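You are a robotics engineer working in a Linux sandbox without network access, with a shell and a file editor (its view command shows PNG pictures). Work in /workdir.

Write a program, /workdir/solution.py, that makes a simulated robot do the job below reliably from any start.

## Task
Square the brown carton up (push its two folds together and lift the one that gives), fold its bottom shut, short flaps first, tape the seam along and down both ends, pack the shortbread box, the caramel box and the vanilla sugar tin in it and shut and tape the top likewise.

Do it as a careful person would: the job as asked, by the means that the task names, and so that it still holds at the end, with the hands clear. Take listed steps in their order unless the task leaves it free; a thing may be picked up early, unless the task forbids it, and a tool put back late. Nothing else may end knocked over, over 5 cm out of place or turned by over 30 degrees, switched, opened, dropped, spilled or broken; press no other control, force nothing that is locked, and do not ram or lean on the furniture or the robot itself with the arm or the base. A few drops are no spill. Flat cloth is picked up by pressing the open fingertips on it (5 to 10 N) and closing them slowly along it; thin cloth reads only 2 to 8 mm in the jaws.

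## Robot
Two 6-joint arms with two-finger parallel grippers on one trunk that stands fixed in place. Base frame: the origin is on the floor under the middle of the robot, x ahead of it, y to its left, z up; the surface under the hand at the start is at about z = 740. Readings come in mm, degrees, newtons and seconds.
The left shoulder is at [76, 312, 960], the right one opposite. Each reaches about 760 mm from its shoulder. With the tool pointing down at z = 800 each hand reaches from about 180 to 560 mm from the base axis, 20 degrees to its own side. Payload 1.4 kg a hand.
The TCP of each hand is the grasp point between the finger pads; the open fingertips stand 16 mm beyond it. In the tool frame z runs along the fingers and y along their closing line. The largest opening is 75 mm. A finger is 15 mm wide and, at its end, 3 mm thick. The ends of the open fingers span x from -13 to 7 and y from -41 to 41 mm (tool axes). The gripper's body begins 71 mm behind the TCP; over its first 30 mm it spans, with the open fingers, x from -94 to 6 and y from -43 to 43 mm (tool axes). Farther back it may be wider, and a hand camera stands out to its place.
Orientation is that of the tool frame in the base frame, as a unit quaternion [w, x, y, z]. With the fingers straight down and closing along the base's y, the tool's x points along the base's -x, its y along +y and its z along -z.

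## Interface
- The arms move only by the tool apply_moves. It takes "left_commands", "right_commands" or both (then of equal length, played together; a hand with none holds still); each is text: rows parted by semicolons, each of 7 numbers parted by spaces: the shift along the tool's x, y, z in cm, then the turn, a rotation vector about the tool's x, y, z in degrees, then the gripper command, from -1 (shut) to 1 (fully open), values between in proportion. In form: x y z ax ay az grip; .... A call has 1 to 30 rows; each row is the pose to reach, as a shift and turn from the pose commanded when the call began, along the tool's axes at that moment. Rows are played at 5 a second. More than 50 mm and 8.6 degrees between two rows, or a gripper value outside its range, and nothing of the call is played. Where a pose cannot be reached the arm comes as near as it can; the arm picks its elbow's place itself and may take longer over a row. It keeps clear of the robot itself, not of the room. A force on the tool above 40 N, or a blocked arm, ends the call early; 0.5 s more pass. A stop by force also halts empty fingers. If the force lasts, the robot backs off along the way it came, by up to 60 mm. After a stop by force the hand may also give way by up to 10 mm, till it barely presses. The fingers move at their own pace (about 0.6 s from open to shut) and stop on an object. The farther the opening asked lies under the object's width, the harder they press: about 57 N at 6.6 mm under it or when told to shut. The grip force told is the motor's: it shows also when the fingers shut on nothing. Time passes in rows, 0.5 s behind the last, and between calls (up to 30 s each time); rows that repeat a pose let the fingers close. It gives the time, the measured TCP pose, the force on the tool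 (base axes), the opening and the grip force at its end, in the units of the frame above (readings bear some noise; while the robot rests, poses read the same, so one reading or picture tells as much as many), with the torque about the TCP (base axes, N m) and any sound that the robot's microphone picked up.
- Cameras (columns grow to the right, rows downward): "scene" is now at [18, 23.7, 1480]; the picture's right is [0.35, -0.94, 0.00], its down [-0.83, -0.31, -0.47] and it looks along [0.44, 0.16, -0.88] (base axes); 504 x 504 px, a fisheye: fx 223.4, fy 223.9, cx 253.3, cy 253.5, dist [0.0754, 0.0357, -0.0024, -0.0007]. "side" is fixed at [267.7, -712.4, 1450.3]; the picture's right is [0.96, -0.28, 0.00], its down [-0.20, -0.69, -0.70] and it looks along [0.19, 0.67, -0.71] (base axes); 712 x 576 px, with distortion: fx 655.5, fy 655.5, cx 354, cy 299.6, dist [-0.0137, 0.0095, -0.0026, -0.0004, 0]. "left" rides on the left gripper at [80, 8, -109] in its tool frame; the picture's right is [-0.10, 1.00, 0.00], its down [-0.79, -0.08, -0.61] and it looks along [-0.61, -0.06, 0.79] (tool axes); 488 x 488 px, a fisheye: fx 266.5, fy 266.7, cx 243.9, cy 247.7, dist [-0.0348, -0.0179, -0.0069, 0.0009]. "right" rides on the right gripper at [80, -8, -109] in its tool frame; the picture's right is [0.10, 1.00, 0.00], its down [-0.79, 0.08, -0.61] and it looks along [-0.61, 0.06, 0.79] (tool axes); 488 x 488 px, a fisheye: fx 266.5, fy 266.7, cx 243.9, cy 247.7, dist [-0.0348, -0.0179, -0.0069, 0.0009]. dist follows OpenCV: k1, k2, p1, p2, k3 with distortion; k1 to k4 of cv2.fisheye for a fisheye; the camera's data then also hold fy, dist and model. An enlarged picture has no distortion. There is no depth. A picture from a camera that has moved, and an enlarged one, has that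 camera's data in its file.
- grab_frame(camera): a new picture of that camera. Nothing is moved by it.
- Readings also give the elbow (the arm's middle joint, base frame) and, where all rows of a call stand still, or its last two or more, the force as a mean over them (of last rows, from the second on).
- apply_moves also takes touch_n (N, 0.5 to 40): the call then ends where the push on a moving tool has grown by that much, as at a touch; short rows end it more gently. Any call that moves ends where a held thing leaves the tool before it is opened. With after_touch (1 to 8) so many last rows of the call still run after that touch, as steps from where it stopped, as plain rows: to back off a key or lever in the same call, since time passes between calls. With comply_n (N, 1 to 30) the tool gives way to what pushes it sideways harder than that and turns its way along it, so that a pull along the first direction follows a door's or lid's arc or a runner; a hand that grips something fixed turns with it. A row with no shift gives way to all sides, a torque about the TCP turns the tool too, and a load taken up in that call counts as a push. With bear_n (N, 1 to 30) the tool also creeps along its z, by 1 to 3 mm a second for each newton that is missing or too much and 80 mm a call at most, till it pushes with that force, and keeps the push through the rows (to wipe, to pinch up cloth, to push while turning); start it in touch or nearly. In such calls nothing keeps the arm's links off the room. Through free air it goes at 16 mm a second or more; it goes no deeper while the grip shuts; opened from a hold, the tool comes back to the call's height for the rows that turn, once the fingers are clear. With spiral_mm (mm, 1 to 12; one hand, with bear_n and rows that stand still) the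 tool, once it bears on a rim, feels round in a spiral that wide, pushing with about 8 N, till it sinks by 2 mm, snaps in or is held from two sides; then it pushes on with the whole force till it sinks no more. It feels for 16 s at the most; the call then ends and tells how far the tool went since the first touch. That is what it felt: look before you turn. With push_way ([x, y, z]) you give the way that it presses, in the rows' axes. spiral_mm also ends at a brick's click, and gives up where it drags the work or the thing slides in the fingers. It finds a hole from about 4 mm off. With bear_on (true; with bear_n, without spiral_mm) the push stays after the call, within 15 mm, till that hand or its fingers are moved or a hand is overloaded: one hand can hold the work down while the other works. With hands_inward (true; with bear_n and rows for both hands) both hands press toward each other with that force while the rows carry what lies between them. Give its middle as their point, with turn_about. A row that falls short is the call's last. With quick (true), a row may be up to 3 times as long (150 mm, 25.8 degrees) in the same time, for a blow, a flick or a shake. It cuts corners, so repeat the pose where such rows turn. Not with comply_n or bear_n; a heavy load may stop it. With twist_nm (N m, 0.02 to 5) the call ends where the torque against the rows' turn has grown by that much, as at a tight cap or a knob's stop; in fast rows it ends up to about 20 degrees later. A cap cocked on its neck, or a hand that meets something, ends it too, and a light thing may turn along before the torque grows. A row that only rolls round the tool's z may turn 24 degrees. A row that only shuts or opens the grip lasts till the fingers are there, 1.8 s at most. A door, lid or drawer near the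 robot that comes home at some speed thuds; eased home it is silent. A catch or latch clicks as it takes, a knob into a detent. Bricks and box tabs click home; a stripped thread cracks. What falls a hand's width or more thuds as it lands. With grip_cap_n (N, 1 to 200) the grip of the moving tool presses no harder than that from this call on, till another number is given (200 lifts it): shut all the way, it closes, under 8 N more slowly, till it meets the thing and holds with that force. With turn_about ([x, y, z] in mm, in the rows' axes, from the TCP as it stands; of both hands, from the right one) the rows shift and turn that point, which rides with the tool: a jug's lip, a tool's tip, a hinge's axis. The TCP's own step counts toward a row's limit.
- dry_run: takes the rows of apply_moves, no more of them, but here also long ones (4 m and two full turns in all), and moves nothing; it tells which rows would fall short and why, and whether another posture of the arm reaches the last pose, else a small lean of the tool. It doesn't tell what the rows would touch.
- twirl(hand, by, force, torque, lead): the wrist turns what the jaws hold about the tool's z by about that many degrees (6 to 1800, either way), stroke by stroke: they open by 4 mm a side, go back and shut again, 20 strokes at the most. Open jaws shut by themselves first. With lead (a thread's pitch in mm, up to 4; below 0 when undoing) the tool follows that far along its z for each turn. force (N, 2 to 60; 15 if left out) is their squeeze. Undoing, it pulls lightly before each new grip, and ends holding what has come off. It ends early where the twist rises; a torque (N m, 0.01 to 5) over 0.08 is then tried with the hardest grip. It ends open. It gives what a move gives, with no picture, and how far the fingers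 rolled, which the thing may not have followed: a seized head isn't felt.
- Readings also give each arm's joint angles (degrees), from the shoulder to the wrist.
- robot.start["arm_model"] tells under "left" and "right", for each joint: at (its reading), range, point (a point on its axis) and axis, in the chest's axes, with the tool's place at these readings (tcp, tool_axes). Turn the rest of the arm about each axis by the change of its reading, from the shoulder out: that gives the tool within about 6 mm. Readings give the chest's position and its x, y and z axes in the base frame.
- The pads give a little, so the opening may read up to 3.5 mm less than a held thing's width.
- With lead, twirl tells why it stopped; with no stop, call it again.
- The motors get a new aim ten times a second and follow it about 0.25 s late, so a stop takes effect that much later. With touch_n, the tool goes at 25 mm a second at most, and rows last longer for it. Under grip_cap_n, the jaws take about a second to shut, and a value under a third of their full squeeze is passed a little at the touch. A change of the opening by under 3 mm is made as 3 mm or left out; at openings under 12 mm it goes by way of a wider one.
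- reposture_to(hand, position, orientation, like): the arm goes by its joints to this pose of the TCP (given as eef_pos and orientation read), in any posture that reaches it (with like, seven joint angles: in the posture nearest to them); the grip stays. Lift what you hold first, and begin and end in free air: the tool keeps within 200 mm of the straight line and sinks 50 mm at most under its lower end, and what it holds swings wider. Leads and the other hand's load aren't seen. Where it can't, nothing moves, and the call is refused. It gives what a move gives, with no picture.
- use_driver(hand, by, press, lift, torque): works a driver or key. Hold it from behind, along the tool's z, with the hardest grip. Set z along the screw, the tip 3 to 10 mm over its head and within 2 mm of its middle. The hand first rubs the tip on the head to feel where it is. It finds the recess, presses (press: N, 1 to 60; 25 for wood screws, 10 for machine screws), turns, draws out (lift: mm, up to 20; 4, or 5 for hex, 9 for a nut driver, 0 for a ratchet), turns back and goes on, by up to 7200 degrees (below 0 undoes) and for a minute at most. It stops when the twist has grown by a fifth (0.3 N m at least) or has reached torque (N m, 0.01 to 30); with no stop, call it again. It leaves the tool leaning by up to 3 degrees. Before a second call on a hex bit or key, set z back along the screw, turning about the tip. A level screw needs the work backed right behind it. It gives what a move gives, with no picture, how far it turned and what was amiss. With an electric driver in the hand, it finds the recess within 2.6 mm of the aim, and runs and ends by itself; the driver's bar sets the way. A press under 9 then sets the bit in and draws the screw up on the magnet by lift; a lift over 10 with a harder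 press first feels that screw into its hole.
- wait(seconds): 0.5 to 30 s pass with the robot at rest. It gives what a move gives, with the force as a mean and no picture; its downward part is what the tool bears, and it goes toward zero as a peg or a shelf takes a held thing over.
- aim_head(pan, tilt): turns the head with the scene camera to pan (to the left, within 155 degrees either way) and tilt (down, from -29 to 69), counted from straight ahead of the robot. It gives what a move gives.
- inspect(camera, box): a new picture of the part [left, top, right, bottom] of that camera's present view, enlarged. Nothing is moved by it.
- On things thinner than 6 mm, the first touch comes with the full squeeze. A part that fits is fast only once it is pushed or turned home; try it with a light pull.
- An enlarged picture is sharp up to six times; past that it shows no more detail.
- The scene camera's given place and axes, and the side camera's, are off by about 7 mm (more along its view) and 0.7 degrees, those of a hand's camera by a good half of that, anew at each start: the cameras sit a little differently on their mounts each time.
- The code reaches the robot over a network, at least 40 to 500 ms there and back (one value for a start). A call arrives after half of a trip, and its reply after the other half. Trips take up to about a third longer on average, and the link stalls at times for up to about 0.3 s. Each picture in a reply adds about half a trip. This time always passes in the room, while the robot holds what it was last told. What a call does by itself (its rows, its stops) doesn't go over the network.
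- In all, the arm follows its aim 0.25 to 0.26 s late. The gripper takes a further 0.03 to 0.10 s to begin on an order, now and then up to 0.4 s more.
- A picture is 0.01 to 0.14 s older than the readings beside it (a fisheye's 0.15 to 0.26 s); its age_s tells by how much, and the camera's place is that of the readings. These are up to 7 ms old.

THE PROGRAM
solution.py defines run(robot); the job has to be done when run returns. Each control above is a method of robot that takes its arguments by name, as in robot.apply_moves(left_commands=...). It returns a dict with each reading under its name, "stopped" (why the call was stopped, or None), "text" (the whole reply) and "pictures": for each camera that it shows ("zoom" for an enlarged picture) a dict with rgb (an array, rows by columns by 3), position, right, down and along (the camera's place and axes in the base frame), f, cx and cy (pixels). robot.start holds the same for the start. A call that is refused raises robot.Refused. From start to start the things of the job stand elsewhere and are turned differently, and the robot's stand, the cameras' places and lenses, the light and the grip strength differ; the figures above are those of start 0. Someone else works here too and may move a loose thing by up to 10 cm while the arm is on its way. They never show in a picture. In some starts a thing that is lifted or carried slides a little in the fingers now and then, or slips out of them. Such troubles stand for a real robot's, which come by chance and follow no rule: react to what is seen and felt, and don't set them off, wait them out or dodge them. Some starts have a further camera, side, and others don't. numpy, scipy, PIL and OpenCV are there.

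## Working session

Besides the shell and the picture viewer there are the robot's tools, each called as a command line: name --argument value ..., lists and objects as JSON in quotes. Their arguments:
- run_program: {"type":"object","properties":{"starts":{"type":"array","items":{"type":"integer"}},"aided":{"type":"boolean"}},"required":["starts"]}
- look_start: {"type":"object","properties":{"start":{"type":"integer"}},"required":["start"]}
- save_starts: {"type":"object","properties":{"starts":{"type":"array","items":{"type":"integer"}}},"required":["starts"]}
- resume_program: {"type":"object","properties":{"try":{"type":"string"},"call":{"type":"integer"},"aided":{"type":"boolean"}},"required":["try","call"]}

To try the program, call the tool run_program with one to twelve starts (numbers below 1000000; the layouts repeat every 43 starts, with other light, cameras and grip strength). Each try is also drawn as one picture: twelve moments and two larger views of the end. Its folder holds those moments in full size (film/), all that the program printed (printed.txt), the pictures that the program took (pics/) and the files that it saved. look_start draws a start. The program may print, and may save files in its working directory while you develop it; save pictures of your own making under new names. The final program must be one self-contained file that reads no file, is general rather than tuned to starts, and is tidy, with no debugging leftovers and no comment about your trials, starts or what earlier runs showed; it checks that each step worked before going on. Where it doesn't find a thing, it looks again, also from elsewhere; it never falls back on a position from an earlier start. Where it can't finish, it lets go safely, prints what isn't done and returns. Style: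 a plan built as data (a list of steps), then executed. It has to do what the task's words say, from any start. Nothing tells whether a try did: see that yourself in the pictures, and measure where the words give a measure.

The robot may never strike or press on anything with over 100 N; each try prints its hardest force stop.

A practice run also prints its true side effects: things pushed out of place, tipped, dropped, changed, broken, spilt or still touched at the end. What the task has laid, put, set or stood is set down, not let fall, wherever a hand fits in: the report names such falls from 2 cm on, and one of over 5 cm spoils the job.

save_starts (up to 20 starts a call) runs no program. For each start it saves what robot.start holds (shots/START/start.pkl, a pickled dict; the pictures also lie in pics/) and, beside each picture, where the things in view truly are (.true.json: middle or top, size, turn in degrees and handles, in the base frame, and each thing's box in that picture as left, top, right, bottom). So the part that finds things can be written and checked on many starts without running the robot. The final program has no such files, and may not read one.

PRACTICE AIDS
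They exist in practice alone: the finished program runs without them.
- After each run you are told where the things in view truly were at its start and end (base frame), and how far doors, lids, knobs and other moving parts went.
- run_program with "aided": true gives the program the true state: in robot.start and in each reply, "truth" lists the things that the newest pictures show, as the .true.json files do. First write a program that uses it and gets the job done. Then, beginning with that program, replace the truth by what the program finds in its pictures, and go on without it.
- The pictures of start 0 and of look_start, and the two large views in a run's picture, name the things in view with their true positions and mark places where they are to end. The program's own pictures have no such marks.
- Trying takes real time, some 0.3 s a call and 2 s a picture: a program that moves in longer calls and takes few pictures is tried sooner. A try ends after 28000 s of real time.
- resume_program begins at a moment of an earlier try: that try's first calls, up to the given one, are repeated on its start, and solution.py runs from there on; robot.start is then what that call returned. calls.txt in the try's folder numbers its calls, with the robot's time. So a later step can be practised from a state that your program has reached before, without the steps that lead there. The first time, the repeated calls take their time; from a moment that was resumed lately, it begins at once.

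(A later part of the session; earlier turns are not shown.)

```bash
cd /workdir/dev; cat things.py bench.py
```

```text
# ---------------------------------------------------------------- the things

BOARD_TOP = TABLE + 9.0
GOODS = {"shortbread box": (vec(130, 55, 40), (220, 25, 0.2)),
         "caramel box": (vec(100, 50, 35), (46, 10, 0.48)),
         "vanilla sugar tin": (vec(85, 55, 38), (148, 45, 0.15))}
PACKING = {"shortbread box": (3, 35), "caramel box": (3, -37), "vanilla sugar tin": (12, None)}
GOODS_WEIGHT, GOODS_SQUEEZE = 1.2, 28
RED = (342, 28, 0.36)
GOODS_BOARD, GUN_BOARD = vec(165, 300, 9), vec(350, 190, 9)
LEAFLET_WIDTH, LEAFLET_HEIGHT = 424.0, 305.0
FLAT_CARTON = Shape(wire=np.vstack(
    [line((x, a, 10), (x, b, 10)) for x in (-126, 126) for a, b in ((-260, -40), (-36, 111))]
    + [line((-126, y, 5), (126, y, 5)) for y in (-260, 111)]
    + [line((x, y, 10), (x + 75, y, 10), 4) for x in (-126, 51) for y in (-40, -36)]))
GUN_LEVEL = 29.0
GUN_HUB, GUN_ROLLER, GUN_HANDLE = vec(38.5, 6, 24), vec(143, -52, 0), block((63, 9, 16), (-85, -20, 0))
GUN_ROLL = np.vstack([ring(GUN_HUB, 37.5), ring(GUN_HUB, 54)])
GUN = Shape(GUN_HANDLE, np.vstack([GUN_ROLL, ring(GUN_ROLLER + 27 * Z, 11, 2), Shape(GUN_HANDLE).wire[::2]]))


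def coloured(rgb, colour):
    """Which pixels have a colour, given as its hue, the hue's tolerance and the least saturation."""
    hue, saturation, value = cv2.split(cv2.cvtColor(rgb.astype(np.float32) / 255, cv2.COLOR_RGB2HSV))
    return (np.abs(wrap(hue - colour[0])) < colour[1]) & (saturation > colour[2]) & (value > 0.12)


def share(view, points, colour):
    """The share of some points, as far as they can be seen, that have a colour."""
    seen = view.shows(points) & (view.sample(points, view.clear) > 0)
    return (coloured(view.sample(points), colour) & seen).sum() / max(seen.sum(), 0.3 * seen.size)


def top_share(view, pose, half, colour):
    return share(view, pose.at(level_grid((-half[0], half[0]), (-half[1], half[1]), half[2], 3)), colour)


def spot(view, colour, z):
    """The middle, taken at a height, of the patch of a colour that stands out most."""
    points = level_grid((200, 750), (-780, 520), z, 3.0)
    mask = (coloured(view.sample(points), colour) & view.shows(points)).astype(np.float32)
    patches = cv2.GaussianBlur(mask, (0, 0), 3)
    peak = (cv2.GaussianBlur(mask, (0, 0), 6) - 1.5 * cv2.GaussianBlur(mask, (0, 0), 25)).argmax()
    labels = ndimage.label(patches >= min(0.35, patches.flat[peak]))[0]
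    return points[labels == labels.flat[peak]].mean(0)


def table_edge(view):
    """How near to the robot the table's top is seen to reach."""
    points = level_grid((160, 350), (-500, 300), TABLE, 2.0)
    shade = ndimage.gaussian_filter(np.log(view.sample(points)[..., 0] + 10.0), (1, 6))
    rise = np.percentile(shade[6:] - shade[:-6], 30, axis=1)
    return points[np.nonzero(rise > min(0.12, 0.6 * rise.max()))[0].max(), 0, 0] + 2.0


def find_leaflet(edges):
    def sheet(lean):
        return Shape([(vec(0, -LEAFLET_WIDTH / 2, 0), LEAFLET_WIDTH * Y, turn(Y, lean) @ Z * LEAFLET_HEIGHT)])

    return max((fit(edges, sheet(lean), flat_pose(650, -150, TABLE + 2, 0), 200, 25, 12) + (lean,)
                for lean in range(24, 42, 3)), key=lambda result: result[0])


def true_grip(edges, tool, grip):
    """The grip that the hand has on the gun, which may have slid along its handle and turned between the pads."""
    def gun(slide, dip, swing):
        return tool * grip.inv() * Pose(slide * X).turned(Y, dip, grip.p).turned(Z, swing, grip.p)

    best = np.zeros(3)
    for step, reach in ((3.0, 6), (1.0, 3), (0.4, 2)):
        rows = best + step * vec(1, 0.8, 0.6) * list(product(range(-reach, reach + 1), repeat=3))
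        poses = [gun(*row) for row in rows]
        scores = edges.at(np.array([pose.at(GUN_ROLL[:, :3]) for pose in poses]),
                          np.array([GUN_ROLL[:, 3:] @ pose.R.T for pose in poses]), 0.6 * step)
        best = rows[scores.argmax()]
    return scores.max(), gun(*best).inv() * tool


# ---------------------------------------------------------------- the bench

SURVEY_POSTURES = ((-4, 16, 107, 75, 40, -28), (-12, 5, 135, 25, 36, 48), (17, -26, 146, -3, 41, 58),
                   (20, -17, 149, 7, 90, 78), (54, 22, 107, 48, 144, 19), (45, 38, 75, 65, 113, -9),
                   (54, 51, 49, 62, 95, 40), (56, -26, 98, 78, 99, 16), (31, -1, 123, 19, 129, -31),
                   (67, 11, 118, 48, 114, -94))

SEAM = [(x, CARD) for x in (40, 60, 80)]
LEFT_END, RIGHT_END = ([(s * (HALF[0] + 2), z) for z in (-28, -34, -40)] for s in (1, -1))

Form = namedtuple("Form", "pose size skew flaps", defaults=(None,))
Form.__doc__ = "How the carton is: lying, with its length, or standing, with its rim's height and its flaps' angles."


def with_flaps(form, angle, *sides):
    return form._replace(flaps=tuple(angle if side in sides else form.flaps[side] for side in range(4)))


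def is_shut(form):
    return bool(form.flaps) and min(form.flaps) >= 90


def panels_of(form):
    return carton_panels(form.flaps, form.size, form.skew) if form.flaps else tube_panels(form.skew, form.size)


def flap_rim(corner, u, v, pitch=6.0):
    return np.vstack([line(corner, corner + v, pitch), line(corner + u, corner + u + v, pitch),
                      line(corner + v, corner + u + v, pitch)])


def looks_of(form):
    """The carton's edges that show in a picture, and how well they have to match it."""
    panels = panels_of(form)
    if not form.flaps:
        return (FLAT_CARTON, 0.35) if form.skew < 10 else (Shape(panels, plain=True), 0.25)
    if is_shut(form):
        walls = block(vec(*HALF, form.size / 2) + CARD / 2, (0, 0, (CARD - form.size) / 2))
        tape = block((HALF[0] + 2, 24, 25), (0, 0, CARD - 24.5))
        return Shape(walls + tape, Shape(walls).wire, True), 0.17
    lines = [flap_rim(*flap) for flap in panels[4:]]
    for (corner, u, v), angle in zip(panels, form.flaps):
        lines += [line(corner, corner + v), line(corner + v, corner + u + v)] + [line(corner, corner + u)] * (angle > 25)
    return Shape(panels, np.vstack(lines), True), 0.17


class Bench:
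    """What is known of the table and the things on it, and the looks that keep it up to date."""

    def __init__(self, rig):
        self.rig, self.boxes = rig, rig.boxes
        self.edge, self.edges, self.gun = None, None, None
        self.forms, self.fallen = [], set()

    @property
    def form(self):
        return self.forms[0]

    @property
    def carton(self):
        return self.form.pose

    def aside(self, *hands, wide=False):
        """Takes hands out of the head's view."""
        for hand in hands:
            s = SIGN[hand]
            self.rig.travel(hand, Pose((200, 560 * s, 1000), turn(Z, 60 * s) @ DOWN) if wide
                            else Pose((290, 390 * s, 1000), DOWN))

    def calibrate(self):
        """Finds, from pictures of the table by all cameras, how the arms and cameras differ from their readings."""
        rig = self.rig
        rig.adopt(rig.bias, Pose())
        self.boxes.update(low=(Pose((450, 0, 780)), vec(300, 700, 40)), high=(Pose((720, 0, 890)), vec(220, 700, 150)))
        rig.set_jaws(75, *HANDS)
        self.aside(*HANDS, wide=True)
        rig.call("aim_head", pan=0, tilt=58)
        rig.look()
        views = [rig.look(vec(450, y, TABLE), radius) for y, radius in ((-120, 340), (270, 350), (-480, 385))]
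        shots = []
        for hand in HANDS:
            for q in SURVEY_POSTURES:
                rig.travel(hand, rig.bias[hand].true(tool_at(hand, q)))
                view = rig.snapshot(hand)
                shots.append((hand, rig.read(hand), view))
            self.aside(hand, wide=True)
        rig.adopt(*calibrate(views, shots))

    def survey(self):
        """Finds the table's edge, the leaflet, the goods and the gun with their boards, and the flat carton."""
        self.aside(*HANDS, wide=True)
        view = self.rig.look()
        self.edge = table_edge(view)
        score, foot, lean = find_leaflet(Edges(view))
        if score < 0.5:
            raise Trouble("the leaflet was not found")
        sheet = vec(22, LEAFLET_WIDTH / 2, LEAFLET_HEIGHT / 2)
        self.boxes["leaflet"] = (foot * Pose(R=turn(Y, lean))).along(20, 0, sheet[2]), sheet
        middle = [self.find_goods(name) for name in GOODS][1]
        for name, size, load in (("goods board", GOODS_BOARD, middle), ("gun board", GUN_BOARD, self.find_gun(view))):
            guess = flat_pose(*load.p[:2], TABLE + size[2] / 2, load.yaw)
            self.boxes[name] = self.find(name, [(Shape(block(size / 2)[-1:]), 0.4, guess)], 30, 12)[0], size / 2
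        self.expect(Form(flat_pose(415, -75, TABLE, -5), TALL + FLAP, 2))
        self.find_carton(140, 35)
        for name in ("low", "high"):
            self.boxes.pop(name, None)

    def find(self, name, candidates, shift, swing, hand=None):
        """The pose and the number of the best of some shapes, each given with the match it needs and a guess.

        The first look is the head's, or that of a hand over the thing. The next ones go farther afield.
        """
        points = np.vstack([guess.at(shape.wire[:, :3]) for shape, _, guess in candidates])
        middle = (points.min(0) + points.max(0)) / 2
        size = np.linalg.norm(points - middle, axis=1).max()
        for attempt in range(3):
            if attempt:
                self.aside(*HANDS, wide=True)
                shift, swing = max(shift, 125), max(swing, 35)
            if hand and not attempt:
                view = self.rig.glance(hand)
            else:
                view = self.rig.look(middle, size + 0.6 * shift) if attempt < 2 else self.look_over(middle)
            self.edges = Edges(view)
            fits = [fit(self.edges, shape, guess, shift, swing, 5 + shift / 45) for shape, _, guess in candidates]
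            spare = [score - needed for (score, _), (_, needed, _) in zip(fits, candidates)]
            if max(spare) > (0 if attempt or hand else 0.03):
                return fits[np.argmax(spare)][1], np.argmax(spare)
        raise Trouble("the %s was not found" % name)

    def look_over(self, point):
        """A picture of a place by the camera of the nearer hand."""
        hand = "left" if point[1] > 0 else "right"
        out = unit((point - arm_base(hand)) * (1, 1, 0))
        reach = np.clip((point - arm_base(hand)) @ out - 160, 230, 380)
        self.rig.travel(hand, Pose(arm_base(hand) + reach * out + 40 * Z, aim(-Z, -out)))
        view = self.rig.glance(hand)
        self.aside(hand, wide=True)
        return view

    def level_at(self, point, board):
        """The height at which a thing rests: on its board, across the board's edge or on the table."""
        if board not in self.boxes:
            return BOARD_TOP
        frame, half = self.boxes[board]
        return np.interp(np.max(np.abs(frame.local(point)[:2]) - half[:2]), (-10, 30), (BOARD_TOP, TABLE))

    def find_goods(self, name):
        """Finds one of the goods by its colour and edges; one that has fallen may lie on any face."""
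        (size, colour), upright = GOODS[name], Pose(R=turn(Y, 90))
        ways = [(size / 2, Pose()), (size[[0, 2, 1]] / 2, Pose()), (size / 2, upright)][:3 if name in self.fallen else 1]
        for attempt in range(3):
            if attempt:
                self.aside(*HANDS, wide=True)
            last = self.boxes[name][0].p if name in self.boxes else vec(500, 200, TABLE)
            view = self.rig.look() if attempt < 2 else self.look_over(last)
            guess = spot(view, colour, BOARD_TOP + 0.7 * size[2])
            edges = Edges(self.rig.look(guess, 90) if attempt < 2 else view)
            fits = []
            for half, way in ways:
                extent = np.abs(way.R @ half)
                start = flat_pose(*guess[:2], self.level_at(guess, "goods board") + extent[2], 0)
                score, pose = fit(edges, Shape(block(extent)), start, extent[2] - 6, 90, 5)
                fits.append((score * (top_share(edges.view, pose, extent, colour) > 0.2), pose * way, half))
            score, pose, half = max(fits, key=lambda found: found[0])
            print('  goods',name[:5],[round(f[0],2) for f in fits],fm([*pose.p,pose.yaw]),fm([*TRUTH[name]['centre'],TRUTH[name]['yaw']]) if name in TRUTH else '')
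            if score > 0.28:
                self.boxes[name] = pose, half
                return pose
        raise Trouble("the %s was not found" % name)

    def refind_goods(self, name, hand):
        """A closer look at one of the goods from a hand over it; the head looks for it if it is gone."""
        pose, half = self.boxes[name]
        level = flat_pose(*pose.p, Pose(R=aim(Z, cross(pose.R[:, 1], Z))).yaw)
        way, view = level.inv() * pose, self.rig.glance(hand)
        extent = np.abs(way.R @ half)
        score, level = fit(Edges(view), Shape(block(extent)), level, 16, 10, 4)
        print('   refind %.2f top %.2f'%(score,top_share(view, level, extent, GOODS[name][1])), fm([*level.p[:2],level.yaw]), fm([*TRUTH[name]['centre'],TRUTH[name]['yaw']]) if name in TRUTH else '')
        if score < 0.3 or top_share(view, level, extent, GOODS[name][1]) < 0.2:
            raise Trouble("the %s is not where it was" % name)
        self.boxes[name] = level * way, half
        return level * way

    def in_carton(self, name):
        """Whether the right hand, from over the open carton, sees one of the goods in it."""
        inside = self.carton.at(level_grid((-90, 90), (-65, 65), 55 - SHORT, 3))
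        s = share(self.rig.glance("right"), inside, GOODS[name][1]); print('   inside %.2f'%s)
        return s > 0.04

    def note_gun(self, pose):
        self.gun, self.boxes["gun"] = pose, (pose, vec(155, 62, 29))
        return pose

    def find_gun(self, view=None, hand=None):
        """The gun, by its colour in a whole picture, or else near where it was."""
        guess, shift, swing = self.gun, 20, 15
        if view:
            x, y, _ = spot(view, RED, 795)
            guess = flat_pose(x, y, self.level_at(vec(x, y, 0), "gun board") + GUN_LEVEL, 0)
            shift, swing = 120, 180 if "gun" in self.fallen else 40
        return self.note_gun(self.find("tape gun", [(GUN, 0.45, guess)], shift, swing, hand)[0])

    def expect(self, *forms):
        """Notes the forms that the carton may have by now, the likeliest first."""
        corners = np.array([corner + a * u + b * v for corner, u, v in panels_of(forms[0]) for a in (0, 1) for b in (0, 1)])
        low, high = corners.min(0), corners.max(0)
        self.forms, self.boxes["carton"] = forms, (forms[0].pose.along(*(low + high) / 2), (high - low) / 2)

    def find_carton(self, shift=20, swing=10):
        """Finds the carton, and which of the expected forms it has."""
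        pose, best = self.find("carton", [(*looks_of(form), form.pose) for form in self.forms], shift, swing)
        self.expect(self.forms[best]._replace(pose=pose))
        return pose

    def measure_flap(self, side, angles):
        """Finds, in the last picture of the carton, which of some angles a flap has come to rest at."""
        def score(angle):
            panels = panels_of(with_flaps(self.form, angle, side))
            wire = flap_rim(*panels[4 + side], 4)
            wire = wire[unhidden(wire[:, :3], self.carton.local(self.edges.view.pose.p), panels)]
            return self.edges.at(self.carton.at(wire[:, :3]), wire[:, 3:] @ self.carton.R.T, 1.5) if len(wire) else 0.0

        self.expect(with_flaps(self.form, max(angles, key=score), side))
        return self.form.flaps[side]

    def shows_tape(self, view, places):
        """Whether a picture shows tape at some places along and over the seam's line: more orange than the card beside it."""
        def orange(y):
            points = self.carton.at([[(x, y + dy, z) for dy in (-6, 0, 6)] for x, z in places])
            red, _, blue = np.median(view.sample(points), axis=(0, 1)) + 10
            return math.log(red / blue)

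        print('   orange',[round(orange(y),2) for y in (-52,0,52)])
        return orange(0) > min(orange(-52), orange(52)) + 0.2
```

```bash
cd /workdir/dev; cat lib.py; grep -n "^==" /workdir/runs/111_start13/printed.txt | cut -c1-90 | sed -n 10,24p; sed -n 152,160p /workdir/runs/111_start13/printed.txt; ls /workdir/runs/111_start13/pics/*.png | xargs -n1 basename | tr '\n' ' ' | cut -c1-3000
```

```text
from off import *
import time
DEBUG={}
for f in ['rig.py']+open('/workdir/dev/parts.txt').read().split(): exec(compile(open('/workdir/dev/'+f).read(),f,'exec'))
def calibrated(s):
    D=data(s); x,p,R=pickle.load(open('/workdir/dev/cache/cal%d.pkl'%s,'rb')); fix=Pose(p,R); D['bias']={'left':Bias('left',x[:20]),'right':Bias('right',x[20:40])}
    def V(d): v=View(d); v.pose=fix*v.pose; return v
    D['scene']=V(D['scene']); D['survey']=[V(v) for v in D['survey']]; D['close']={k:V(v) for k,v in D['close'].items()}
    H=[]
    for h,d,p,R in D['hands']: v=View(d); v.pose=D['bias'][h].camera(Pose(p,R),v.pose); H.append((h,v))
    D['hands']=H; return D
def gunT(D):
    g=D['truth']['red tape gun']; c=vec(*g['centre']); h=vec(*g['handles'][0])-c
    return flat_pose(*c, math.degrees(math.atan2(-h[1],-h[0]))-10.4)
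def cartonT(D):
    c=D['truth']['carton']; return flat_pose(c['centre'][0], c['centre'][1], 740, wrap(c['yaw'] + 90, 180))
def draw(v,shape,P,im=None,c=(0,255,0)):
    im=im or Image.fromarray(v.rgb); d=ImageDraw.Draw(im)
    for u in v.project(P.at(shape.seen_from(P.local(v.pose.p))[:,:3])): d.point(tuple(u+.5),fill=c)
    return im
def worlds():
    W=pickle.load(open('/workdir/dev/cache/worlds.pkl','rb'))
    for w in W.values(): w['boxes']={k:(Pose(p,R),h) for k,(p,R,h) in w['boxes'].items()}; w['gun']=Pose(*w['gun']); w['flat']=Pose(*w['flat'])
    return W
def planner(w):
    class B: pass
    b=B(); b.boxes=dict(w['boxes']); b.boxes['gun']=(w['gun'],vec(155,62,29)); b.edge=w['edge']; return Planner(b)
def ckjob(run,name):
    import base64,io,zlib
    R=eval(open(glob.glob('/workdir/runs/%s/**/ck_%s.txt'%(run,name),recursive=True)[0]).read()); G=globals()
    class U(pickle.Unpickler):
        def persistent_load(self,n): return G[n]
    return U(io.BytesIO(zlib.decompress(base64.b64decode(R['data'])))).load()[2]
def nominal(hand):
    d=pickle.load(open('/workdir/shots/0/start.pkl','rb')); w,x,y,z=d[hand+'_orientation']
    return Pose(d[hand+'_eef_pos'],Rotation.from_quat([x,y,z,w]).as_matrix()).inv()*View(d['pictures'][hand]).pose
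def truepic(job,n,k):
    f=glob.glob(rundir(n)+'/pics/%03d_*.png'%k)[0]; v=load(f); cam=f.split('_')[-1][:-4]
    if cam in HANDS:
        read=v.pose*nominal(cam).inv(); v.pose=job.rig.bias[cam].camera(read,v.pose); v.tool=job.rig.bias[cam].true(read)
    else: v.pose=job.rig.head_fix*v.pose
    return v
87:== 9 fold the bottom's near long flap [0] call 180 t 466 cpu 27
97:== 10 fold the bottom's far long flap [0] call 189 t 517 cpu 28
106:== 11 tape the bottom along and down both ends [0] call 198 t 569 cpu 29
119:== 11 tape the bottom along and down both ends [1] call 217 t 606 cpu 32
130:== 11 tape the bottom along and down both ends [2] call 243 t 660 cpu 34
158:== 12 roll it on to its side [0] call 297 t 821 cpu 38
191:== 13 stand it on its bottom [0] call 332 t 924 cpu 52
197:== 14 pack the shortbread box [0] call 341 t 962 cpu 63
209:== 14 pack the shortbread box [1] call 370 t 1030 cpu 65
223:== 15 pack the caramel box [0] call 405 t 1123 cpu 67
236:== 15 pack the caramel box [1] call 424 t 1161 cpu 68
252:== 16 pack the vanilla sugar tin [0] call 463 t 1258 cpu 70
268:== 16 pack the vanilla sugar tin [1] call 495 t 1330 cpu 72
284:== 17 fold the top's left short flap [0] call 533 t 1418 cpu 74
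292:== 18 fold the top's right short flap [0] call 542 t 1444 cpu 75
   roll (160, 40, 55, 0, 0)  roller(158 -2 40) slant 54 F(-1 0 -6)
    grip 0.79 moved (1 0)
  see carton (438 -122 138) sc 0.40 sk90  err (2.7 -0.3 0.2)
   orange [0.35, 0.87, 0.36]
   orange [0.47, 1.23, 0.46]
   orange [-0.25, -0.04, 0.18]
== 12 roll it on to its side [0] call 297 t 821 cpu 38
  plan clamping ('-50', {'right': (0, 45, 30)})
  plan towing ('15', ('right', 0, 20))
000_left.png 000_right.png 000_scene.png 000_side.png 005_scene.png 006_zoom.png 007_zoom.png 008_zoom.png 012_left.png 016_left.png 019_left.png 023_left.png 027_left.png 031_left.png 035_left.png 039_left.png 042_left.png 046_left.png 053_right.png 057_right.png 060_right.png 064_right.png 068_right.png 072_right.png 076_right.png 080_right.png 083_right.png 087_right.png 094_scene.png 095_scene.png 096_zoom.png 097_scene.png 098_zoom.png 099_scene.png 100_zoom.png 101_zoom.png 102_zoom.png 103_zoom.png 104_zoom.png 108_zoom.png 115_zoom.png 118_zoom.png 141_zoom.png 145_zoom.png 155_zoom.png 159_zoom.png 168_zoom.png 170_zoom.png 179_zoom.png 181_zoom.png 189_zoom.png 191_zoom.png 204_zoom.png 206_zoom.png 219_zoom.png 221_zoom.png 229_zoom.png 231_zoom.png 239_zoom.png 240_zoom.png 243_right.png 257_zoom.png 258_scene.png 259_zoom.png 260_zoom.png 263_right.png 270_right.png 279_right.png 286_zoom.png 287_zoom.png 290_right.png 299_zoom.png 305_right.png 313_right.png 320_right.png 331_right.png 338_zoom.png 341_right.png 343_side.png 344_zoom.png 346_zoom.png 354_zoom.png 356_zoom.png 364_zoom.png 366_zoom.png 371_zoom.png 376_zoom.png 381_zoom.png 383_zoom.png 391_zoom.png 392_scene.png 393_zoom.png 396_left.png 410_right.png 421_zoom.png 422_scene.png 423_zoom.png 426_left.png 441_right.png 448_zoom.png 455_right.png 457_zoom.png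 458_scene.png 459_zoom.png 462_left.png 476_zoom.png 478_zoom.png 480_right.png 482_scene.png 483_zoom.png 486_left.png 500_right.png 507_zoom.png 514_right.png 516_zoom.png 517_scene.png 518_zoom.png 521_left.png 534_right.png 549_zoom.png 551_zoom.png 553_right.png 555_scene.png 556_zoom.png 559_left.png 572_right.png 578_zoom.png 586_right.png 588_zoom.png 590_zoom.png 597_zoom.png 599_zoom.png 606_zoom.png 608_zoom.png 619_zoom.png 621_zoom.png 631_zoom.png 633_zoom.png 641_zoom.png 643_zoom.png 650_zoom.png 657_zoom.png 659_zoom.png 668_zoom.png 670_zoom.png 672_zoom.png 679_zoom.png 681_zoom.png 689_zoom.png 691_zoom.png 698_zoom.png 699_zoom.png 702_right.png 710_zoom.png 714_zoom.png 720_right.png 727_right.png 733_right.png 745_right.png 751_zoom.png 754_right.png 756_zoom.png 757_zoom.png 760_right.png 767_right.png 773_zoom.png 
```

```bash
cd /workdir/dev; ./sheet.py 111_13 338,341,344,599,381,668 3 500
```

```text
/workdir/runs/111_start13 6 (1500, 1000)
```

View /tmp/a.png

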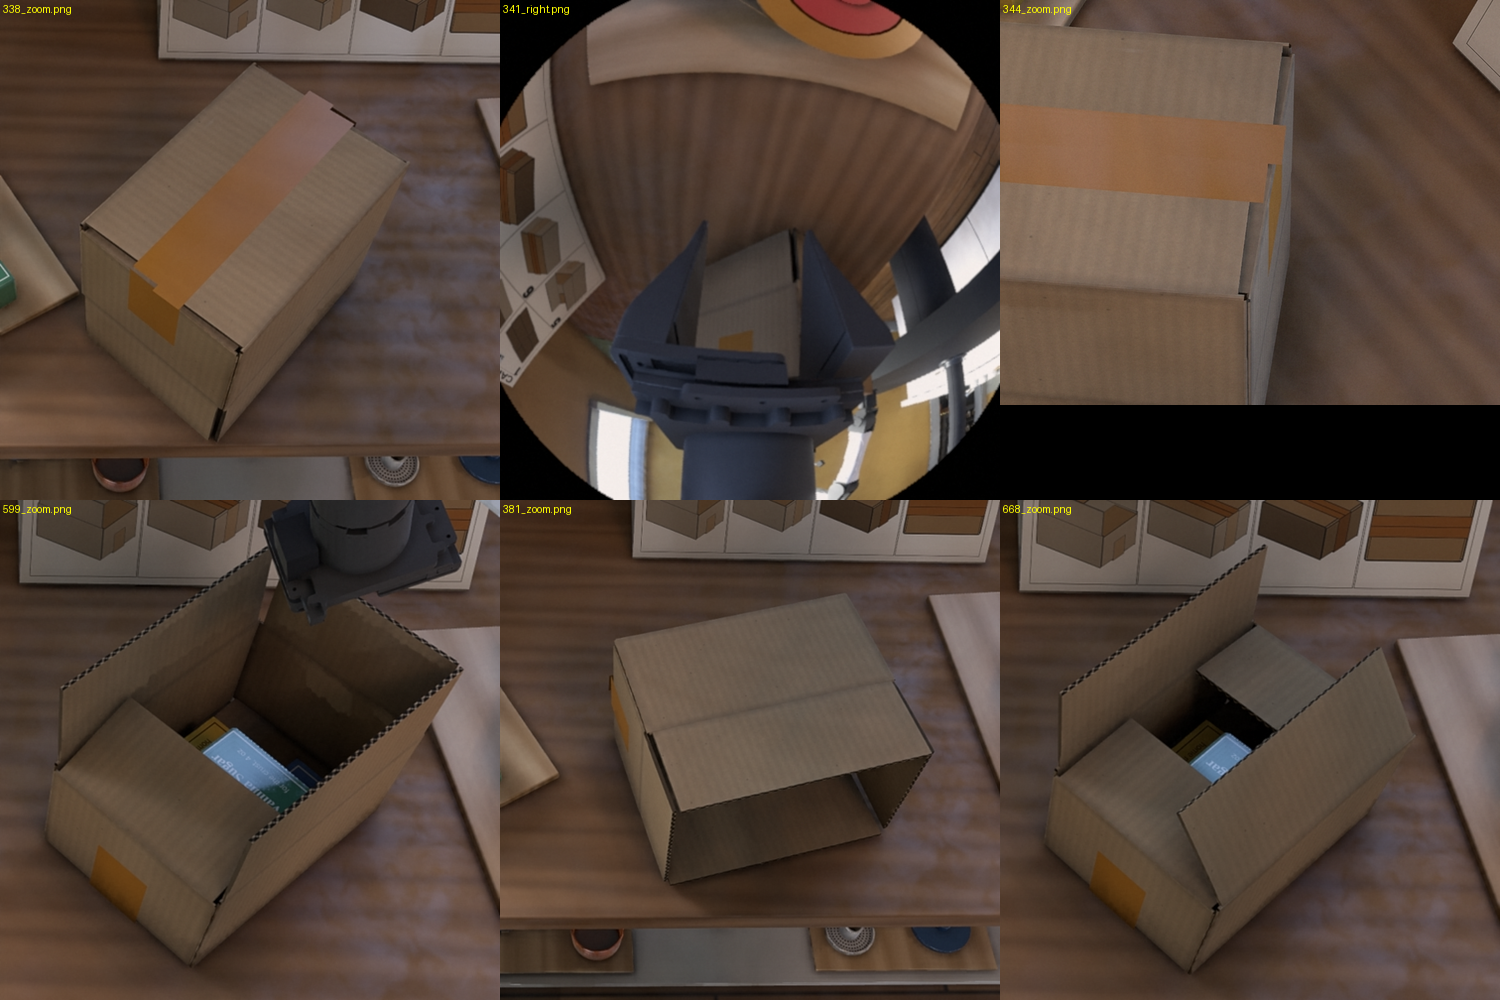

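```bash
cd /workdir/dev; cat rig.py; sed -n '578,584p;590,596p;612,618p' /workdir/runs/111_start13/calls.txt | cut -c1-260
```

```text
# ---------------------------------------------------------------- motion

class Trouble(Exception):
    """A step did not work out."""


Key = namedtuple("Key", "pose force point", defaults=(None, None))
Key.__doc__ = "A tool pose at which a point of the tool (the fingertip, if none is given) exerts a force."


def other(hand):
    return "left" if hand == "right" else "right"


def tip_at(point, R):
    return Pose(point - TIP * R[:, 2], R)


def aim_of(hand, key, lead=LEAD):
    """The pose to command for a pose or a key."""
    if isinstance(key, Pose) or key.force is None:
        return key if isinstance(key, Pose) else key.pose
    return pressing(hand, key.pose, key.force, key.pose.at(0, 0, TIP) if key.point is None else key.point, lead)


class Rig:
    """The robot, moved by true poses in the base frame."""

    def __init__(self, robot):
        self.robot = robot
        self.now = dict(robot.start)
        self.bias, self.head_fix, self.head = {h: Bias(h) for h in HANDS}, Pose(), None
        self.told = {h: self.read(h) for h in HANDS}
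        self.sent = {h: self.pose(h) for h in HANDS}
        self.jaw = {h: min(1.0, self.opening(h) / 37.5 - 1) for h in HANDS}
        self.carried = {h: np.zeros((0, 4)) for h in HANDS}
        self.load = {h: None for h in HANDS}
        self.adrift = {h: False for h in HANDS}
        self.boxes = {}
        self.heard = []
        self.dice = np.random.default_rng(0)

    def call(self, name, **arguments):
        reply = getattr(self.robot, name)(**arguments)
        self.now.update(reply)
        self.heard += [word.strip() for row in reply["text"].splitlines() if row.startswith("heard:")
                       for word in row[6:].split(",")]
        return reply

    def read(self, hand):
        w, x, y, z = self.now[hand + "_orientation"]
        return Pose(self.now[hand + "_eef_pos"], Rotation.from_quat([x, y, z, w]).as_matrix())

    def pose(self, hand):
        return self.bias[hand].true(self.read(hand))

    def tip(self, hand):
        return self.pose(hand).at(0, 0, TIP)

    def force(self, hand):
        return np.array(self.now[hand + "_contact_force"], float)

    def opening(self, hand):
        return self.now[hand + "_opening"]

    def adopt(self, biases, head_fix):
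        self.bias, self.head_fix = biases, head_fix
        self.sent = {h: biases[h].true(self.told[h]) for h in HANDS}

    def correct(self, hand, shift):
        """Takes the hand to lie by a shift off where it was thought to be."""
        self.bias[hand].base = self.bias[hand].base.moved(shift)
        self.sent[hand] = self.sent[hand].moved(shift)

    def look(self, point=None, radius=None):
        """The head's whole picture, or an enlarged one of the room around a point."""
        if point is None:
            view = self.head = View(self.call("grab_frame", camera="scene")["pictures"]["scene"])
        else:
            half = radius * self.head.f[0] / np.linalg.norm(point - self.head.pose.p)
            middle = np.clip(self.head.project(point), half, vec(*self.head.clear.shape[::-1]) - half)
            box = [int(v) for v in (*(middle - half), *(middle + half))]
            view = View(self.call("inspect", camera="scene", box=box)["pictures"]["zoom"])
        view.pose = self.head_fix * view.pose
        for hand in HANDS:
            centres, radii = self.arm(hand)
            view.hide(centres[0], radii)
        return view

    def snapshot(self, hand):
        """A hand camera's picture, with the camera's place as told."""
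        self.call("wait", seconds=0.5)
        return View(self.call("grab_frame", camera=hand)["pictures"][hand])

    def glance(self, hand):
        """A hand camera's picture, with the camera's true place and the gripper left out."""
        view = self.snapshot(hand)
        view.pose = self.bias[hand].camera(self.read(hand), view.pose)
        balls = hand_balls(self.opening(hand))[:20]
        view.hide(self.pose(hand).at(balls[:, :3]), balls[:, 3])
        return view

    def command(self, hand, pose):
        """What the motors are told, so that the tool and its load come to a pose."""
        if self.load[hand] is not None:
            weight, point = self.load[hand]
            pose = pressing(hand, pose, weight * Z, pose.at(point))
        return self.bias[hand].read(pose)

    def play(self, rows, **options):
        """Plays equally long lists of poses, one for each hand. Tells why it stopped early."""
        for first in range(0, len(next(iter(rows.values()))), 30):
            told = {h: [self.command(h, pose) for pose in poses[first:first + 30]] for h, poses in rows.items()}
            commands = {h + "_commands": "; ".join(
                "%.3f %.3f %.3f %.3f %.3f %.3f %.3f" % (*(step.p / 10), *rotvec(step.R), self.jaw[h])
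                for step in (self.told[h].inv() * pose for pose in poses)) for h, poses in told.items()}
            reply = self.call("apply_moves", **commands, **options)
            stopped = reply["stopped"]
            short = [float(mm) for mm in re.findall(r"short by ([\d.]+) mm", reply["text"])]
            if max(short, default=0) > 15:
                stopped = stopped or "out of reach"
            for hand, poses in rows.items():
                self.adrift[hand] |= bool(stopped or short)
                self.told[hand] = self.read(hand) if stopped else told[hand][-1]
                self.sent[hand] = self.pose(hand) if stopped else poses[first:first + 30][-1]
            if stopped:
                return stopped
        return None

    def move(self, ways, step=20.0, swing=5.0, hold=0, **options):
        """Straight lines through poses or keys; the hands reach their n-th ones together."""
        rows, at = {h: [] for h in ways}, {h: self.sent[h] for h in ways}
        for i in range(max(map(len, ways.values()))):
            goal = {h: aim_of(h, way[min(i, len(way) - 1)]) for h, way in ways.items()}
            n = max(1, math.ceil(np.max([np.divide(at[h].gap(goal[h]), (step, swing)) for h in ways]) - 1e-6))
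            for h in ways:
                rows[h] += [at[h].blend(goal[h], (k + 1) / n) for k in range(n)]
            at = goal
        stopped = self.play({h: r + r[-1:] * hold for h, r in rows.items()}, **options)
        if stopped and "touch_n" not in options:
            raise Trouble("a move was stopped: %s" % stopped)
        return stopped

    def go(self, hand, *way, **options):
        return self.move({hand: way}, **options)

    def set_jaws(self, width, *hands):
        """The opening that the hands take up during their next move."""
        for hand in hands:
            self.jaw[hand] = float(np.clip(width / 37.5 - 1, -1, 1))

    def grip(self, hand, width, rows=4, **options):
        self.set_jaws(width, hand)
        self.play({hand: [self.sent[hand]] * rows}, **options)
        return self.opening(hand)

    def arm(self, hand, q=None):
        opening = max(self.opening(hand), 37.5 * (self.jaw[hand] + 1))
        balls = np.vstack([hand_balls(opening), self.carried[hand]])
        return arm_balls(hand, joints_for(hand, self.pose(hand)) if q is None else q, balls)

    def route(self, hand, start, goal, wanted=30.0):
        """Postures from start to goal that keep clear of what is known to stand around."""
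        neighbour = self.arm(other(hand))

        def room(q):
            return clearance(self.arm(hand, q), self.boxes.values(), neighbour)

        def ways(bends):
            return np.clip(start + (goal - start) * t + humps @ bends, *(JOINT_RANGE + (5, -5)).T)

        t = np.linspace(0, 1, 25)[:, None]
        ends = np.minimum(room(np.array([start, goal])) - 3.0, wanted)
        weights = vec(3, 3, 2.5, 2, 1.5, 1)
        humps = np.hstack([np.sin(math.pi * t), np.sin(2 * math.pi * t) / 2, np.sin(3 * math.pi * t) / 3])
        need = np.minimum(wanted, np.minimum(ends[0] + 200 * t[:, 0], ends[1] + 200 * (1 - t[:, 0])))
        best, spread = np.zeros((3, 6)), 0.0
        for attempt in range(20):
            bends = best + spread * self.dice.normal(size=(60 if spread else 1, 3, 6))
            bends[0] = best
            q = ways(bends)
            lack = np.maximum(need - room(q.reshape(-1, 6)).reshape(len(q), -1), 0)
            cost = 10 * lack.sum(1) + np.linalg.norm(np.diff(q, axis=1) * weights, axis=-1).sum(1)
            k = np.argmin(cost)
            best, spread = bends[k], 18.0 * 0.9 ** attempt
            if lack[k].max() < 1.0 and attempt % 5 == 0:
                break
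        if lack[k].max() > 15.0:
            raise Trouble("no free way for the %s arm" % hand)
        return q[k]

    def travel(self, hand, goal):
        """Takes a hand through free air to a pose."""
        if margin(hand, goal) < 0:
            raise Trouble("out of the %s arm's reach" % hand)
        if np.all(np.array(self.sent[hand].gap(goal)) < 1.0):
            return
        way = self.route(hand, joints_for(hand, self.sent[hand]), joints_for(hand, goal))
        fine = np.column_stack([np.interp(np.linspace(0, 24, 241), np.arange(25), column) for column in way.T])
        poses = [tool_at(hand, q) for q in fine] + [goal]
        rows, last = [], self.sent[hand]
        for pose, following in zip(poses, poses[1:]):
            if np.any(np.array(last.gap(following)) > (36.0, 7.0)):
                rows.append(pose)
                last = pose
        if self.play({hand: rows + [goal]}):
            raise Trouble("the %s arm was stopped on its way" % hand)
        if self.adrift[hand]:
            self.anchor(hand)

    def anchor(self, hand):
        """Gives the motors their aim outright: after a move that fell short it is known only roughly."""
        x, y, z, w = Rotation.from_matrix(self.told[hand].R).as_quat()
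        try:
            self.call("reposture_to", hand=hand, position=self.told[hand].p.tolist(), orientation=[w, x, y, z],
                      like=list(self.now[hand + "_joint angles"]))
            self.adrift[hand] = False
        except self.robot.Refused:
            pass
578 1553.3 s apply_moves
579 1555.5 s apply_moves
580 1561.3 s apply_moves
581 1564.9 s wait
582 1569.3 s apply_moves
583 1572.6 s apply_moves
584 1572.9 s inspect
590 1612.3 s wait
591 1616.3 s apply_moves
592 1620.8 s apply_moves
593 1621.1 s inspect
594 1623.9 s apply_moves
595 1625.5 s apply_moves
596 1627.9 s apply_moves
612 1685.2 s inspect
613 1691.9 s apply_moves
614 1692.2 s inspect
615 1694.2 s apply_moves
616 1696.6 s apply_moves
617 1700.9 s apply_moves
618 1726.7 s wait
```

```bash
cd /workdir/dev; grep -h "^folded" /workdir/runs/11[01]_start*/printed.txt | cut -c1-130; grep -n -A12 "^== 21" /workdir/runs/110_start0/printed.txt | cut -c1-150
```

```text
folded  R(411 -93 875) F(-0 0 4) <> c(376 -197 866) y-52 t90 bb=-4 lb=135 lw=87 
folded  R(481 -184 893) F(2 -2 8) <> c(360 -171 866) y-52 t90 bb=-5 lb=85 rb=128 lw=88 
folded  R(418 -182 916) F(-3 1 17) <> c(363 -167 866) y-52 t90 bb=-5 fb=90 lb=93 rb=92 bt=9 ft=-7 lw=89 
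folded  R(431 -67 917) F(-0 0 14) <> c(363 -173 866) y-49 t90 bb=90 fb=57 lb=93 rb=92 ft=3 lw=88 
folded  R(457 -160 810) F(-1 1 6) <> c(541 -169 792) y-50 t90 bb=90 fb=90 lb=90 rb=90 ft=-6 lt=124 lw=88 
folded  R(514 -276 810) F(2 -1 7) <> c(541 -169 792) y-50 t90 bb=90 fb=90 lb=90 rb=90 ft=-6 lt=95 rt=120 lw=87 
folded  R(483 -269 851) F(-0 0 4) <> c(544 -169 792) y-50 t90 bb=90 fb=90 lb=90 rb=90 bt=83 ft=-6 lt=89 rt=89 lw=90 
folded  R(489 -269 856) F(0 0 3) <> c(545 -169 792) y-49 t90 bb=90 fb=90 lb=90 rb=90 bt=78 ft=-6 lt=89 rt=89 lw=90 
folded  R(483 -272 855) F(-0 -1 4) <> c(545 -168 792) y-49 t90 bb=90 fb=90 lb=90 rb=90 bt=77 ft=-6 lt=89 rt=89 lw=90 
folded  R(466 -269 841) F(-4 -1 17) <> c(546 -168 792) y-49 t90 bb=90 fb=90 lb=90 rb=90 bt=90 ft=-6 lt=90 rt=90 lw=90 
folded  R(463 -108 842) F(1 1 13) <> c(521 -111 792) y-49 t90 bb=90 fb=90 lb=90 rb=90 bt=59 ft=90 lt=90 rt=90 lw=90 
folded  R(402 -70 898) F(-1 -0 8) <> c(380 -193 866) y-50 t90 bb=-10 lb=123 lw=87 
folded  R(495 -192 893) F(1 -2 8) <> c(372 -179 866) y-51 t90 bb=-10 lb=77 rb=129 lw=87 
folded  R(425 -192 916) F(-3 0 16) <> c(369 -181 866) y-49 t90 bb=-10 fb=90 lb=92 rb=93 bt=6 ft=-3 lw=88 
folded  R(441 -74 916) F(-1 1 14) <> c(381 -178 866) y-47 t90 bb=90 fb=58 lb=92 rb=93 ft=5 lw=87 
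folded  R(420 -95 913) F(-2 2 13) <> c(412 -233 866) y-46 t90 bb=2 lb=75 lw=87 
folded  R(453 -137 873) F(0 0 4) <> c(420 -249 866) y-44 t90 bb=2 lb=126 lw=88 
folded  R(516 -243 893) F(2 -2 8) <> c(405 -227 866) y-44 t90 lb=74 rb=124 lw=88 
folded  R(464 -242 912) F(-3 -0 16) <> c(424 -226 866) y-40 t90 fb=90 lb=91 rb=91 bt=8 ft=-5 lw=88 
folded  R(480 -129 910) F(0 1 13) <> c(397 -266 866) y-35 t90 bb=48 fb=53 lb=91 rb=91 bt=-2 ft=3 lw=87 
folded  R(453 -137 912) F(0 2 13) <> c(380 -223 866) y-47 t90 bb=90 fb=53 lb=91 rb=91 ft=8 lw=87 
folded  R(481 -105 853) F(-1 -0 1) <> c(307 -102 743) y-97 t1 bb=-17 bt=3 lw=75 
254:== 21 take the hands clear [0] call 528 t 1507 cpu 69
255-FINISHED
```

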